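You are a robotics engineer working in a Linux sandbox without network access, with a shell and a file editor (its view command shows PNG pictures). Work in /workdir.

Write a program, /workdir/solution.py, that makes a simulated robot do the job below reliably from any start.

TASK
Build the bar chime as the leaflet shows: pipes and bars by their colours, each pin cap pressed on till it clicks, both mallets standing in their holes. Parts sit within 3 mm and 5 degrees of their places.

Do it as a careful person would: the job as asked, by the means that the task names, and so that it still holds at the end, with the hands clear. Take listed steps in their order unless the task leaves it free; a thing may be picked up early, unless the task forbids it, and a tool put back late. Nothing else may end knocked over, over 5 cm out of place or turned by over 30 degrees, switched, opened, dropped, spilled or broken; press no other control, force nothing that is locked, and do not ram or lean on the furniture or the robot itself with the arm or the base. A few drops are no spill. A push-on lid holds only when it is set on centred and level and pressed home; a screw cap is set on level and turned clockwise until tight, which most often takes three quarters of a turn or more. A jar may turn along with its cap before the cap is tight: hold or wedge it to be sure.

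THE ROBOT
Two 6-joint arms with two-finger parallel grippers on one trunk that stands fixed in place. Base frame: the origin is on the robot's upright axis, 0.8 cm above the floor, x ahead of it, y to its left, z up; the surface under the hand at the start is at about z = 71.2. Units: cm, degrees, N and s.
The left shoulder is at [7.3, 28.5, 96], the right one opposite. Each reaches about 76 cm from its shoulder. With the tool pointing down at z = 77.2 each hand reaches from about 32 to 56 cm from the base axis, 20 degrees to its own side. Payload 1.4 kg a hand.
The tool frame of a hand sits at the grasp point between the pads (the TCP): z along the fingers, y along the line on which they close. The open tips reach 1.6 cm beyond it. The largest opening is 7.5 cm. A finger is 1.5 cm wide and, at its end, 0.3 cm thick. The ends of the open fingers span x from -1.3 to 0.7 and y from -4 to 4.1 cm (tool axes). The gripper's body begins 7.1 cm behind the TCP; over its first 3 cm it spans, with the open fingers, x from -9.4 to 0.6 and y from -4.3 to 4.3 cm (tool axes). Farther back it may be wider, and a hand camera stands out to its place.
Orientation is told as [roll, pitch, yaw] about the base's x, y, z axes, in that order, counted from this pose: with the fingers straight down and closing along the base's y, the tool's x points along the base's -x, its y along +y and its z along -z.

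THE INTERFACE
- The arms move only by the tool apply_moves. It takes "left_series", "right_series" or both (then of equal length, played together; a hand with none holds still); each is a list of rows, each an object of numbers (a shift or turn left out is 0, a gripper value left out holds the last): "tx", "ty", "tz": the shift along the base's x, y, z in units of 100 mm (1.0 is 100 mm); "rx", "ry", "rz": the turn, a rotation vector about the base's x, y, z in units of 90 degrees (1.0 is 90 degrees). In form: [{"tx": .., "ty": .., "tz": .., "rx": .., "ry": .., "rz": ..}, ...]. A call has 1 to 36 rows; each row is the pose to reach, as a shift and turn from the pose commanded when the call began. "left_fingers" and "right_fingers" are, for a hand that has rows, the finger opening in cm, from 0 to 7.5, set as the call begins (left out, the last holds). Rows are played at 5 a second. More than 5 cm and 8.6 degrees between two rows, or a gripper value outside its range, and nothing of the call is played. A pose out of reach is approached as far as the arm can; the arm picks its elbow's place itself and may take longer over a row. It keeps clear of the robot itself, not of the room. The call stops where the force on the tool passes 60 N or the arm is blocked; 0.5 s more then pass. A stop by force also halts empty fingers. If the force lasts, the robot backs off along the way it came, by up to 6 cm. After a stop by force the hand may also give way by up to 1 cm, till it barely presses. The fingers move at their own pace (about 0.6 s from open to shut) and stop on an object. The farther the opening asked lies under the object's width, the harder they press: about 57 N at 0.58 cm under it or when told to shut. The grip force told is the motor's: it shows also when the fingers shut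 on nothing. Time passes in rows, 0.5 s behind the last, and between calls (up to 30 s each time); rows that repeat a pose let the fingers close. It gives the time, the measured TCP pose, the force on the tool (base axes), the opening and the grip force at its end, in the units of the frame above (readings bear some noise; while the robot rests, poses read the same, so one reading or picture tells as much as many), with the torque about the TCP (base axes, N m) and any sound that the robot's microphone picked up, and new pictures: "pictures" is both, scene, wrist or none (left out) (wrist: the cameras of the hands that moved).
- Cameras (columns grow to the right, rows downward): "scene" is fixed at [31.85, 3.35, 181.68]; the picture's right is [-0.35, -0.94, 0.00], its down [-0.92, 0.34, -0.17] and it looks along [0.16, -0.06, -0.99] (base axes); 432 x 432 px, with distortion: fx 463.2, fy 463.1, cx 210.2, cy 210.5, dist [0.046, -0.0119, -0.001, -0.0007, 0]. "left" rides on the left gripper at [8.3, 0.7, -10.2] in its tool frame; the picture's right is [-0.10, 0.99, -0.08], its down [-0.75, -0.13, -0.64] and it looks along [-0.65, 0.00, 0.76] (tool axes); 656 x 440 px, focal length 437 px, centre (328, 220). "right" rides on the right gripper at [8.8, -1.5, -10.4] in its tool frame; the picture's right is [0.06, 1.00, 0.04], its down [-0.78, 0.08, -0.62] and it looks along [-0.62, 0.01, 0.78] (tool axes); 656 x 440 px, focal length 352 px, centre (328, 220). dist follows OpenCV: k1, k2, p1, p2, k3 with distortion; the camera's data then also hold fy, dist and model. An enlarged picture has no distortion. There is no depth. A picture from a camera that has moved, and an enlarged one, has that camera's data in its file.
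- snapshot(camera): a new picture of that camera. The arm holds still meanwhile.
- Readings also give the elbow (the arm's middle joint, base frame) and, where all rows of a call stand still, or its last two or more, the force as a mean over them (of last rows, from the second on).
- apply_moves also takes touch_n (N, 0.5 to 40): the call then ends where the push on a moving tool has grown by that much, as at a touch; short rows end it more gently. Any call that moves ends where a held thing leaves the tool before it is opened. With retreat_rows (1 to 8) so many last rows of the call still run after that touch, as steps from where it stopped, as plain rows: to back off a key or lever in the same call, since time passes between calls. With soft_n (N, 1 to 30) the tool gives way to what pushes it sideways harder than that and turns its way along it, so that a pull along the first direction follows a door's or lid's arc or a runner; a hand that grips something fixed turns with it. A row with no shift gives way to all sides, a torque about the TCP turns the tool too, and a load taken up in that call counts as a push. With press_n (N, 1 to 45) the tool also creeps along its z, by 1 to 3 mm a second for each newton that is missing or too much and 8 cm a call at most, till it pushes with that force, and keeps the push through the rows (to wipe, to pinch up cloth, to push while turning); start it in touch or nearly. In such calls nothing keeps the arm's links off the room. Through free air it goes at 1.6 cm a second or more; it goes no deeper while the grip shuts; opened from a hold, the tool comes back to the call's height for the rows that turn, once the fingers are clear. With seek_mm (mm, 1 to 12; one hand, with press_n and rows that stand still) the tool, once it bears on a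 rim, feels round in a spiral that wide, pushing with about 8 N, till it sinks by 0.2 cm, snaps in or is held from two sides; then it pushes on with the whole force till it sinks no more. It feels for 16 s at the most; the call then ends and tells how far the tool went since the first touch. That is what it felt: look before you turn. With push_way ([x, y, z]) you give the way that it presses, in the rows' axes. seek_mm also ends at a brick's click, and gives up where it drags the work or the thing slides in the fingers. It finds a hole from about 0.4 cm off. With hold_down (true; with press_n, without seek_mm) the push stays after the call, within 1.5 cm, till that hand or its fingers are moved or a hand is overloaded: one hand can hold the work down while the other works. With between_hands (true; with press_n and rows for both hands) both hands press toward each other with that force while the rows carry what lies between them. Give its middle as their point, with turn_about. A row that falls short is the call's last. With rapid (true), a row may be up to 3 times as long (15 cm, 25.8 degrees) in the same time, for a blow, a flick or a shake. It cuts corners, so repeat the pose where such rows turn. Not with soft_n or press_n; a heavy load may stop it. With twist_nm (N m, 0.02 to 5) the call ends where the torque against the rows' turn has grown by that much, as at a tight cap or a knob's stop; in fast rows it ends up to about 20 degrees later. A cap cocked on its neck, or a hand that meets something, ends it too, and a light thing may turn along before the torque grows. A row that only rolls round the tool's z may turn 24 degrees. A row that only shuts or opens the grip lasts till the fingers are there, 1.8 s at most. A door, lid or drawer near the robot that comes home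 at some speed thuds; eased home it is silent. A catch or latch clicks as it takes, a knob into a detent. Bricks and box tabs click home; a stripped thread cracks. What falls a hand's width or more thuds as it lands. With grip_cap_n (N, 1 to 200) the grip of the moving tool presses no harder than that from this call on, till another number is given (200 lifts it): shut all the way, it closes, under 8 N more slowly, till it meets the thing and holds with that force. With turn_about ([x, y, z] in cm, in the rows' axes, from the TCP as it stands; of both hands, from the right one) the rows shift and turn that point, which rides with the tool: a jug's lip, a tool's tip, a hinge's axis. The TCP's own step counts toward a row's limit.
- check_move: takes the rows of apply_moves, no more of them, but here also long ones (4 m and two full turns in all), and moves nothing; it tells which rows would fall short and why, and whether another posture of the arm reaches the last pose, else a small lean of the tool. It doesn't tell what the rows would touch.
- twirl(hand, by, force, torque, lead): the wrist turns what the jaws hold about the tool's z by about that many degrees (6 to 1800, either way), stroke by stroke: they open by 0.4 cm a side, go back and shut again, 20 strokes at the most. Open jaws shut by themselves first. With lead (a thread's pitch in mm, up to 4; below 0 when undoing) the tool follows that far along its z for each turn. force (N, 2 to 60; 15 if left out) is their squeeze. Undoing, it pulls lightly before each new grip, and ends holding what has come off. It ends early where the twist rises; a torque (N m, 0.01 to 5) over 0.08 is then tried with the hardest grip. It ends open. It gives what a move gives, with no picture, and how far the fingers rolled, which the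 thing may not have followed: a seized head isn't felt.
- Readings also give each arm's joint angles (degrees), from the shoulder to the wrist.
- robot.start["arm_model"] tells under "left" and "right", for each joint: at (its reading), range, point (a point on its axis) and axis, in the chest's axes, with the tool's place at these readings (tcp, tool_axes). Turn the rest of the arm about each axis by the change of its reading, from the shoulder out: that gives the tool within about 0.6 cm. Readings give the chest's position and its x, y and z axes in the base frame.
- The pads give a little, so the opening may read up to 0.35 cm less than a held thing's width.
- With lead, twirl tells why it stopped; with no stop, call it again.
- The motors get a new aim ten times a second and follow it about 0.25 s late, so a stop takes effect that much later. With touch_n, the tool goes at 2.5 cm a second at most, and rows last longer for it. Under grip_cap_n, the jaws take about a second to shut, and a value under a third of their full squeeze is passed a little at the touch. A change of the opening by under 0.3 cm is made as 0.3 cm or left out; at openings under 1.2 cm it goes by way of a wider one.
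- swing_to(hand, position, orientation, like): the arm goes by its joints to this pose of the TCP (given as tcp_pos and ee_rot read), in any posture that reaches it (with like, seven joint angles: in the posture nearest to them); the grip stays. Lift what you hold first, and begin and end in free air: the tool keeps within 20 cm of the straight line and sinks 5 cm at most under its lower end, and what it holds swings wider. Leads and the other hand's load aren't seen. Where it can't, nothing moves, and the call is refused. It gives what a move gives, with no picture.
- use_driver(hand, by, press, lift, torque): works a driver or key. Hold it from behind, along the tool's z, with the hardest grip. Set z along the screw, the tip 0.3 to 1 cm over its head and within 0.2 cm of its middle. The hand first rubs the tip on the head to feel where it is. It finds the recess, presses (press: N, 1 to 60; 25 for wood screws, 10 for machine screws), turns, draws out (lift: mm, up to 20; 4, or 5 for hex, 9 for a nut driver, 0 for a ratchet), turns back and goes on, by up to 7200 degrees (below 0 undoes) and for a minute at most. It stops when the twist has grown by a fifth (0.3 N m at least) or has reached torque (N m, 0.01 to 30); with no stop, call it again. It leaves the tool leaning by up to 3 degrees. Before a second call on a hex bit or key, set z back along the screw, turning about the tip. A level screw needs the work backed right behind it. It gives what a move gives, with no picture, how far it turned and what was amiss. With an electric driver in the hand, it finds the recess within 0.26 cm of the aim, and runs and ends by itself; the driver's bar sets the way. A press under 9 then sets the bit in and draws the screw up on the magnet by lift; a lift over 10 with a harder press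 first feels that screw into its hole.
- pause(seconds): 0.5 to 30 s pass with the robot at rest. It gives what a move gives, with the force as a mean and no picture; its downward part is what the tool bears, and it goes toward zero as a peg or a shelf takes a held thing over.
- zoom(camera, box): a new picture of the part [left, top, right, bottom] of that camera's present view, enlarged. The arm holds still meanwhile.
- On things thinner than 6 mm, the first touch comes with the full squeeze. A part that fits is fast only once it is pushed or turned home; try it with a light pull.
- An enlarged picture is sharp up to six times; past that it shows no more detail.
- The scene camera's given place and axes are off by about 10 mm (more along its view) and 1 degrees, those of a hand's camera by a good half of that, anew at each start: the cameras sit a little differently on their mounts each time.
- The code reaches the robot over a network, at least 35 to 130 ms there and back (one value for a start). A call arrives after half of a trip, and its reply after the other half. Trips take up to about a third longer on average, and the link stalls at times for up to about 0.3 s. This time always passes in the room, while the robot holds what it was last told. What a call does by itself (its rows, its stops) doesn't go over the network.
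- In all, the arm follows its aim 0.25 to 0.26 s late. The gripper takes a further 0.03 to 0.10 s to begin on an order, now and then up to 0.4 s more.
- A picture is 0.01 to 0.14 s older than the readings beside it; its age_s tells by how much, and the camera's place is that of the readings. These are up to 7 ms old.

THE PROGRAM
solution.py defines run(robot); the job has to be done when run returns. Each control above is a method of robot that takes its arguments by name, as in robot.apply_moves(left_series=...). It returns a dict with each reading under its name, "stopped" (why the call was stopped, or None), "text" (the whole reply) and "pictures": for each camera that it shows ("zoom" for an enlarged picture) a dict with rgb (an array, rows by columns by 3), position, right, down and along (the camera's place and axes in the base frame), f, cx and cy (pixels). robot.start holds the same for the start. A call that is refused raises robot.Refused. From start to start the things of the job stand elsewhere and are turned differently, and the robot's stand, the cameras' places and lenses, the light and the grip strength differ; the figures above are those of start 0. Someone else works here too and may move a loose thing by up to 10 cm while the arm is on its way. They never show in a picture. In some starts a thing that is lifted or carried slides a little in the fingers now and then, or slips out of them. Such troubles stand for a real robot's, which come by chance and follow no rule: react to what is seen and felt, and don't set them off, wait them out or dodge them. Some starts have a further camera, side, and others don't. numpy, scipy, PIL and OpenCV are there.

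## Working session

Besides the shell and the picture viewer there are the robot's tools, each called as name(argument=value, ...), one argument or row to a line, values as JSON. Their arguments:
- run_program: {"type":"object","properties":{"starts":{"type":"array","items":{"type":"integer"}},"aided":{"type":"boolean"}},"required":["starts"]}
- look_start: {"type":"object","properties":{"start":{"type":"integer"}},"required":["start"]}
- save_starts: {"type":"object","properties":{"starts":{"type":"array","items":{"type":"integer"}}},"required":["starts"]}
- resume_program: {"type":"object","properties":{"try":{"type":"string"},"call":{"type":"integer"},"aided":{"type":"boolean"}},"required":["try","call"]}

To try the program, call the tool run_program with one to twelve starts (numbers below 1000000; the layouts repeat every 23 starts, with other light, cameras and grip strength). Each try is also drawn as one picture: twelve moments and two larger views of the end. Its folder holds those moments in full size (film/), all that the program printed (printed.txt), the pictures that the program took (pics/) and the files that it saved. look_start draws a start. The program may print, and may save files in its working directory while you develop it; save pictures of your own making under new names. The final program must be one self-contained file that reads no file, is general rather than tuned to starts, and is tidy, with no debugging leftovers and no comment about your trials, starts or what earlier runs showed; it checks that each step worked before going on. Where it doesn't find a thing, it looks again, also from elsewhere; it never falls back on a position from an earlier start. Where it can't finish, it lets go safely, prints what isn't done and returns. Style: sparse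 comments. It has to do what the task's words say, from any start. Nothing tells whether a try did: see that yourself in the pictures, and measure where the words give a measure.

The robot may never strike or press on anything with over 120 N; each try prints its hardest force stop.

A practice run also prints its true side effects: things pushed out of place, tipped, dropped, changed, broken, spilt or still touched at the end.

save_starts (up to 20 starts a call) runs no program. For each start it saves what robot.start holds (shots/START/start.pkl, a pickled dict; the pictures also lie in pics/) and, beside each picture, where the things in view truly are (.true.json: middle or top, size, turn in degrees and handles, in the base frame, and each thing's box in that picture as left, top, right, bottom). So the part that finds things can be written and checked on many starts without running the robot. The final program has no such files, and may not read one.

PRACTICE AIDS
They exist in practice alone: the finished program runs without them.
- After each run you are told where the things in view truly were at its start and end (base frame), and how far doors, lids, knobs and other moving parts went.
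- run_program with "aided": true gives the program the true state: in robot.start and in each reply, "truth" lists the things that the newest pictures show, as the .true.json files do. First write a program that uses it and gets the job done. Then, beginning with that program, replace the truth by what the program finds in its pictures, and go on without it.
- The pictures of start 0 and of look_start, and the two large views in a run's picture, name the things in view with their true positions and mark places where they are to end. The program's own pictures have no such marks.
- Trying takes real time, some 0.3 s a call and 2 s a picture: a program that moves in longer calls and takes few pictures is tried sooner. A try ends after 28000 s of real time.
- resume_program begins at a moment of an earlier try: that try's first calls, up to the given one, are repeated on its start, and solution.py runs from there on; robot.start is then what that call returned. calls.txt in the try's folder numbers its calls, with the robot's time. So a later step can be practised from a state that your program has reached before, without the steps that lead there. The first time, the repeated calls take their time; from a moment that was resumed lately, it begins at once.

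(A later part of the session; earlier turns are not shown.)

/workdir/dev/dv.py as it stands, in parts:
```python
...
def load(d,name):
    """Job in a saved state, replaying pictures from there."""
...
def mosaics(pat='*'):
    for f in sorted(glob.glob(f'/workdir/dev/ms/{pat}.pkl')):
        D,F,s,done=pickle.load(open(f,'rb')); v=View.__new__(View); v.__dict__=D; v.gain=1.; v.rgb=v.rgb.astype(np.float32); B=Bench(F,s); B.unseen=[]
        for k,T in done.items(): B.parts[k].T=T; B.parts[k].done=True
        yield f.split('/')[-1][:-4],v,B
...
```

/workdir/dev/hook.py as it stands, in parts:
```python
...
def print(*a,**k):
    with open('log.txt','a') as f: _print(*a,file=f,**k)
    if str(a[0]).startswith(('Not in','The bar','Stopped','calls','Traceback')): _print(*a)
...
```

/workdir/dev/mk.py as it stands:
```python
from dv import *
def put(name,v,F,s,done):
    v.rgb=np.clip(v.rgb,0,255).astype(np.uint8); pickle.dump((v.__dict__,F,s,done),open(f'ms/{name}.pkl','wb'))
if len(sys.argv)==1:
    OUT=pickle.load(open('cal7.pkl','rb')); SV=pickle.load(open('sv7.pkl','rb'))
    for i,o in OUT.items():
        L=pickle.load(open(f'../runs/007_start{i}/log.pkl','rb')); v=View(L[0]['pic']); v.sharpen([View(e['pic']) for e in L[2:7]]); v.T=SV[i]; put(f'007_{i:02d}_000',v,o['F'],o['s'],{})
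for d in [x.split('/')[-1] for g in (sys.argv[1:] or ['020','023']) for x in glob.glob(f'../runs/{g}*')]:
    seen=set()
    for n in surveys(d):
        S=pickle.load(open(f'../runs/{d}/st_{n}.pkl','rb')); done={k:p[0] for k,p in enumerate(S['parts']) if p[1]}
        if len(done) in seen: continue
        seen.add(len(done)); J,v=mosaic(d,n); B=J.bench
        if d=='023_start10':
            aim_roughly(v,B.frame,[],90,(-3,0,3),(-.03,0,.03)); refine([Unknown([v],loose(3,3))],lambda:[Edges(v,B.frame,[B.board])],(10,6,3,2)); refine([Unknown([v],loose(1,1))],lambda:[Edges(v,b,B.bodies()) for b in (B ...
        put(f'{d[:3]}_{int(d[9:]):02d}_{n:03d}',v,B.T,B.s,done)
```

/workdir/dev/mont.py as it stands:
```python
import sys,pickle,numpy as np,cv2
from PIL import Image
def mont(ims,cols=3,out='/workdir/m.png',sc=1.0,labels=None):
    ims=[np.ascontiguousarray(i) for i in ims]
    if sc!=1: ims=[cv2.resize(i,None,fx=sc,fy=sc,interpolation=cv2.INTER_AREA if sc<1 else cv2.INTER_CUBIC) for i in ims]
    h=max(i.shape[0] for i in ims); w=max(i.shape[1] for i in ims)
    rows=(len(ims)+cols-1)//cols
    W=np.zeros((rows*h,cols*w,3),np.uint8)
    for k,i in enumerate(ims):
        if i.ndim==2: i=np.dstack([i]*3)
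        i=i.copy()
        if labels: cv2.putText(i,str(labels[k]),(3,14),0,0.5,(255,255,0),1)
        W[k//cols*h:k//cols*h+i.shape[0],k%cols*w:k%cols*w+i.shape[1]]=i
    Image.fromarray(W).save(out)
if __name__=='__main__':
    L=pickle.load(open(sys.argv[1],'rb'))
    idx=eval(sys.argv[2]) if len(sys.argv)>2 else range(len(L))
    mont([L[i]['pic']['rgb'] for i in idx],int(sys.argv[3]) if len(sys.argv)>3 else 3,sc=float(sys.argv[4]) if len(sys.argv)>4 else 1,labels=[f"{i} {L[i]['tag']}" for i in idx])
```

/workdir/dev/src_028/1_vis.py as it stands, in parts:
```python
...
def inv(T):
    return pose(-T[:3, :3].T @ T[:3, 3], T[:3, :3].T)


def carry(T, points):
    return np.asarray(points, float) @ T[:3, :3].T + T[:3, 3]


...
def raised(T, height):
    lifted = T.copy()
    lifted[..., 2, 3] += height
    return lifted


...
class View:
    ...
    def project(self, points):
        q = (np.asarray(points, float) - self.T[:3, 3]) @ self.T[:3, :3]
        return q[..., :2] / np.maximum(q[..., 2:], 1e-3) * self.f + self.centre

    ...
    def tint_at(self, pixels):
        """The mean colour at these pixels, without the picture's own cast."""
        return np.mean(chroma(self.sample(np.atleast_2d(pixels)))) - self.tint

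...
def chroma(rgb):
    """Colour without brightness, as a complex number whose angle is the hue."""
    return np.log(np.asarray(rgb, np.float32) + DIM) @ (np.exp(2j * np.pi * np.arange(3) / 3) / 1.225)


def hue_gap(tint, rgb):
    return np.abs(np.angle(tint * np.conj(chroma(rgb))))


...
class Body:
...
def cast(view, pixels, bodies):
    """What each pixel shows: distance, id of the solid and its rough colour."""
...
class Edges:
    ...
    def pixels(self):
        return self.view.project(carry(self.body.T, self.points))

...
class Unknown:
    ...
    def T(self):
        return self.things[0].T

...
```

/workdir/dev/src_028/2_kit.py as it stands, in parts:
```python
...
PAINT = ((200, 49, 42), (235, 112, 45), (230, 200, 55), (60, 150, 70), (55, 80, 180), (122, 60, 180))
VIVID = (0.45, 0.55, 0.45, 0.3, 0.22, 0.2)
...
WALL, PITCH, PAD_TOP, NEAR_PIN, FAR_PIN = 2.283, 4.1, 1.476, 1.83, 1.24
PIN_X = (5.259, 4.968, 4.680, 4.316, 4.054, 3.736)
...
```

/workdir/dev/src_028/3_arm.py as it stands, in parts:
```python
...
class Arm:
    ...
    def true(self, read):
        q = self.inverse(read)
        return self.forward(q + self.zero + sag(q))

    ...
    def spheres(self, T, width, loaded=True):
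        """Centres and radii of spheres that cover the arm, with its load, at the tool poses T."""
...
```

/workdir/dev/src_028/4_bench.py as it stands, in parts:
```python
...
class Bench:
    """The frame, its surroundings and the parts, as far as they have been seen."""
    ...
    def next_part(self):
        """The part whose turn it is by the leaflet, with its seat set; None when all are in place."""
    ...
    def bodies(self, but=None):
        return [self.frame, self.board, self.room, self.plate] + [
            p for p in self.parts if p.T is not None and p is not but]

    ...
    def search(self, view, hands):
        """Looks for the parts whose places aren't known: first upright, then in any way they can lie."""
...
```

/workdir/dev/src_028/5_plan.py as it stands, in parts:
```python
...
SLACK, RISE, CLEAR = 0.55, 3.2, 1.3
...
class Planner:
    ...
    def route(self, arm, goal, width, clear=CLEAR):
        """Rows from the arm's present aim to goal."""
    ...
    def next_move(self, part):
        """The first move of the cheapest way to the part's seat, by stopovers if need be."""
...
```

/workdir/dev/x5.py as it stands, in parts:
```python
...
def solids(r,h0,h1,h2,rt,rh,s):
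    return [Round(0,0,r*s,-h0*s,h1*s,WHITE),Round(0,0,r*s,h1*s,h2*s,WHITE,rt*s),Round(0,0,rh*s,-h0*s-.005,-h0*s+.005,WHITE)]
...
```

View /workdir/m.png

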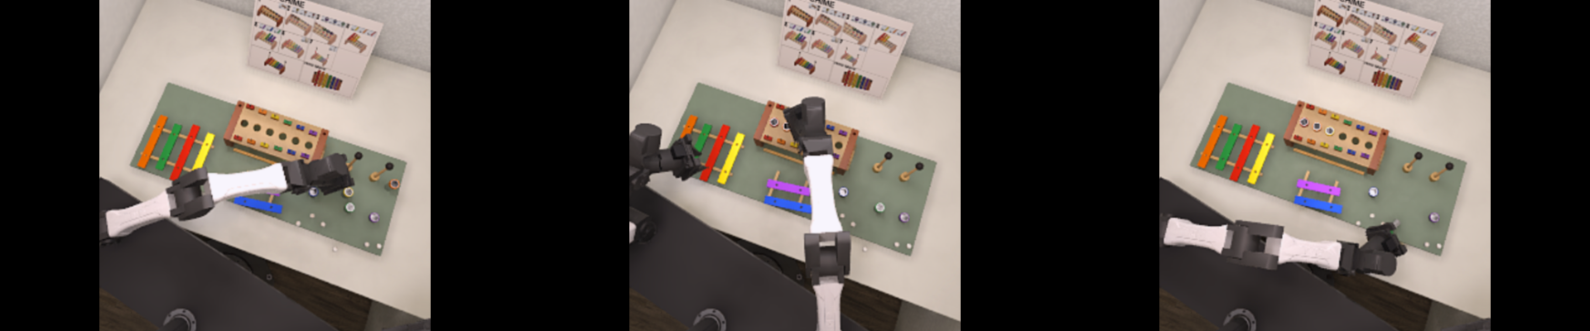

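```bash
cd /workdir/dev && cat > x11.py <<'E'
from dv import *
d='028_start28'
J,S=load(d,f'st_125'); B=J.bench; p=B.next_part(); m=J.plan.next_move(p); a=m.arm; g=B.pipes[3]
rows=J.plan.route(a,raised(m.pick,RISE),3.9); T=a.true(np.array(rows)); c,r=a.spheres(T,3.9)
print('lowest point of arm over pipe top',((c[...,2]-r).min(1)-g.T[2,3]-.55).round(1))
E
python x11.py; sed -i 's/if len(done) in seen: continue/if len(done) in seen and f"{d}:{n}" not in ("028_start28:152",): continue/' mk.py; python mk.py 028; cat > x12.py <<'E'
from dv import *
for name,v,B in mosaics('028_27_057'):
    o=Bench.hue_error; bf=Bench.best_fit
    def he(s,view,part,T,hands):
        r=o(s,view,part,T,hands)
        if isinstance(part,Pipe):
            solid=part.solids[1]; box=view.project(carry(T,solid.corners)); pixels=np.stack(np.meshgrid(*np.linspace(box.min(0),box.max(0),25).T),-1).reshape(-1,2)
            ow=cast(view,pixels,[Body(part.solids,T)]+s.bodies())[1]; t=view.tint_at(pixels[ow==id(solid)])
            if hue_gap(t,PAINT[part.colour])<.8: print(part.name,carry(inv(B.T),T[:3,3]),'share',round(LAST[0],2),'tint',round(abs(t),2),round(hue_gap(t,PAINT[part.colour]),2),'need',round(.7*VIVID[part.colour],2))
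        return r
    def f(*a):
        global LAST; LAST=bf(*a); return LAST
    Bench.hue_error=he; Bench.best_fit=f; B.search(v,[]); print(v.tint)
    for x in (-1,1):
      for i in range(6):
        P=v.project(carry(B.T,np.array([(x*PIN_X[i],(2.5-i)*PITCH+y,PAD_TOP) for y in(-.8,.8)])*B.s)); t=v.tint_at(P); print(i,round(abs(t),2),round(np.angle(t*np.conj(chroma(PAINT[i]))),2),end=' | ')
    print()
E
python x12.py
```

```text
lowest point of arm over pipe top [6.9 7.1 7.3 7.4 7.5 7.6 7.6 7.6 7.2 6.4 5.5 4.5 3.6 2.7 2.  1.6]
red pipe [-15.01 -21.23  -1.  ] share 0.46 tint 0.34 0.4 need 0.32
red pipe [-16.36 -28.77  -1.  ] share 0.56 tint 0.34 0.0 need 0.32
orange pipe [-14.94 -21.21  -1.85] share 0.84 tint 0.33 0.08 need 0.39
orange pipe [ -7.43 -26.5   -1.85] share 0.67 tint 0.37 0.41 need 0.39
orange pipe [-16.31 -28.82  -1.85] share 0.57 tint 0.33 0.48 need 0.39
yellow pipe [-14.88 -21.2   -2.6 ] share 0.94 tint 0.32 0.48 need 0.32
yellow pipe [ -7.32 -26.52  -2.6 ] share 0.79 tint 0.36 0.02 need 0.32
blue pipe [ -8.58 -38.19  -4.11] share 0.7 tint 0.37 0.01 need 0.15
purple pipe [  3.03 -10.61   3.34] share 0.61 tint 0.31 0.18 need 0.14
(0.046352269698161364-0.014901033099225401j)
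0 0.72 -0.09 | 1 0.74 0.01 | 2 0.84 -0.0 | 3 0.47 0.04 | 4 0.66 -0.07 | 5 0.49 -0.05 | 0 0.74 -0.1 | 1 0.74 0.0 | 2 0.84 0.0 | 3 0.47 0.03 | 4 0.66 -0.07 | 5 0.49 -0.06 | 
```

```bash
cd /workdir && wc -l src/*.py && cat build.sh && ls runs | tail -20
```

```text
  504 src/1_vis.py
  214 src/2_kit.py
  248 src/3_arm.py
  296 src/4_bench.py
  218 src/5_plan.py
  256 src/6_eyes.py
  220 src/7_job.py
 1956 total
#!/bin/sh
cd /workdir; cat src/*.py "$@" > solution.py
023_start10
023_start2
023_start3
023_start4
023_start8
024_start9
025_start10
025_start11
025_start24
025_start26
025_start6
025_start8
026_start24
027_start11
028_start23
028_start25
028_start27
028_start28
028_start30
028_start32
```

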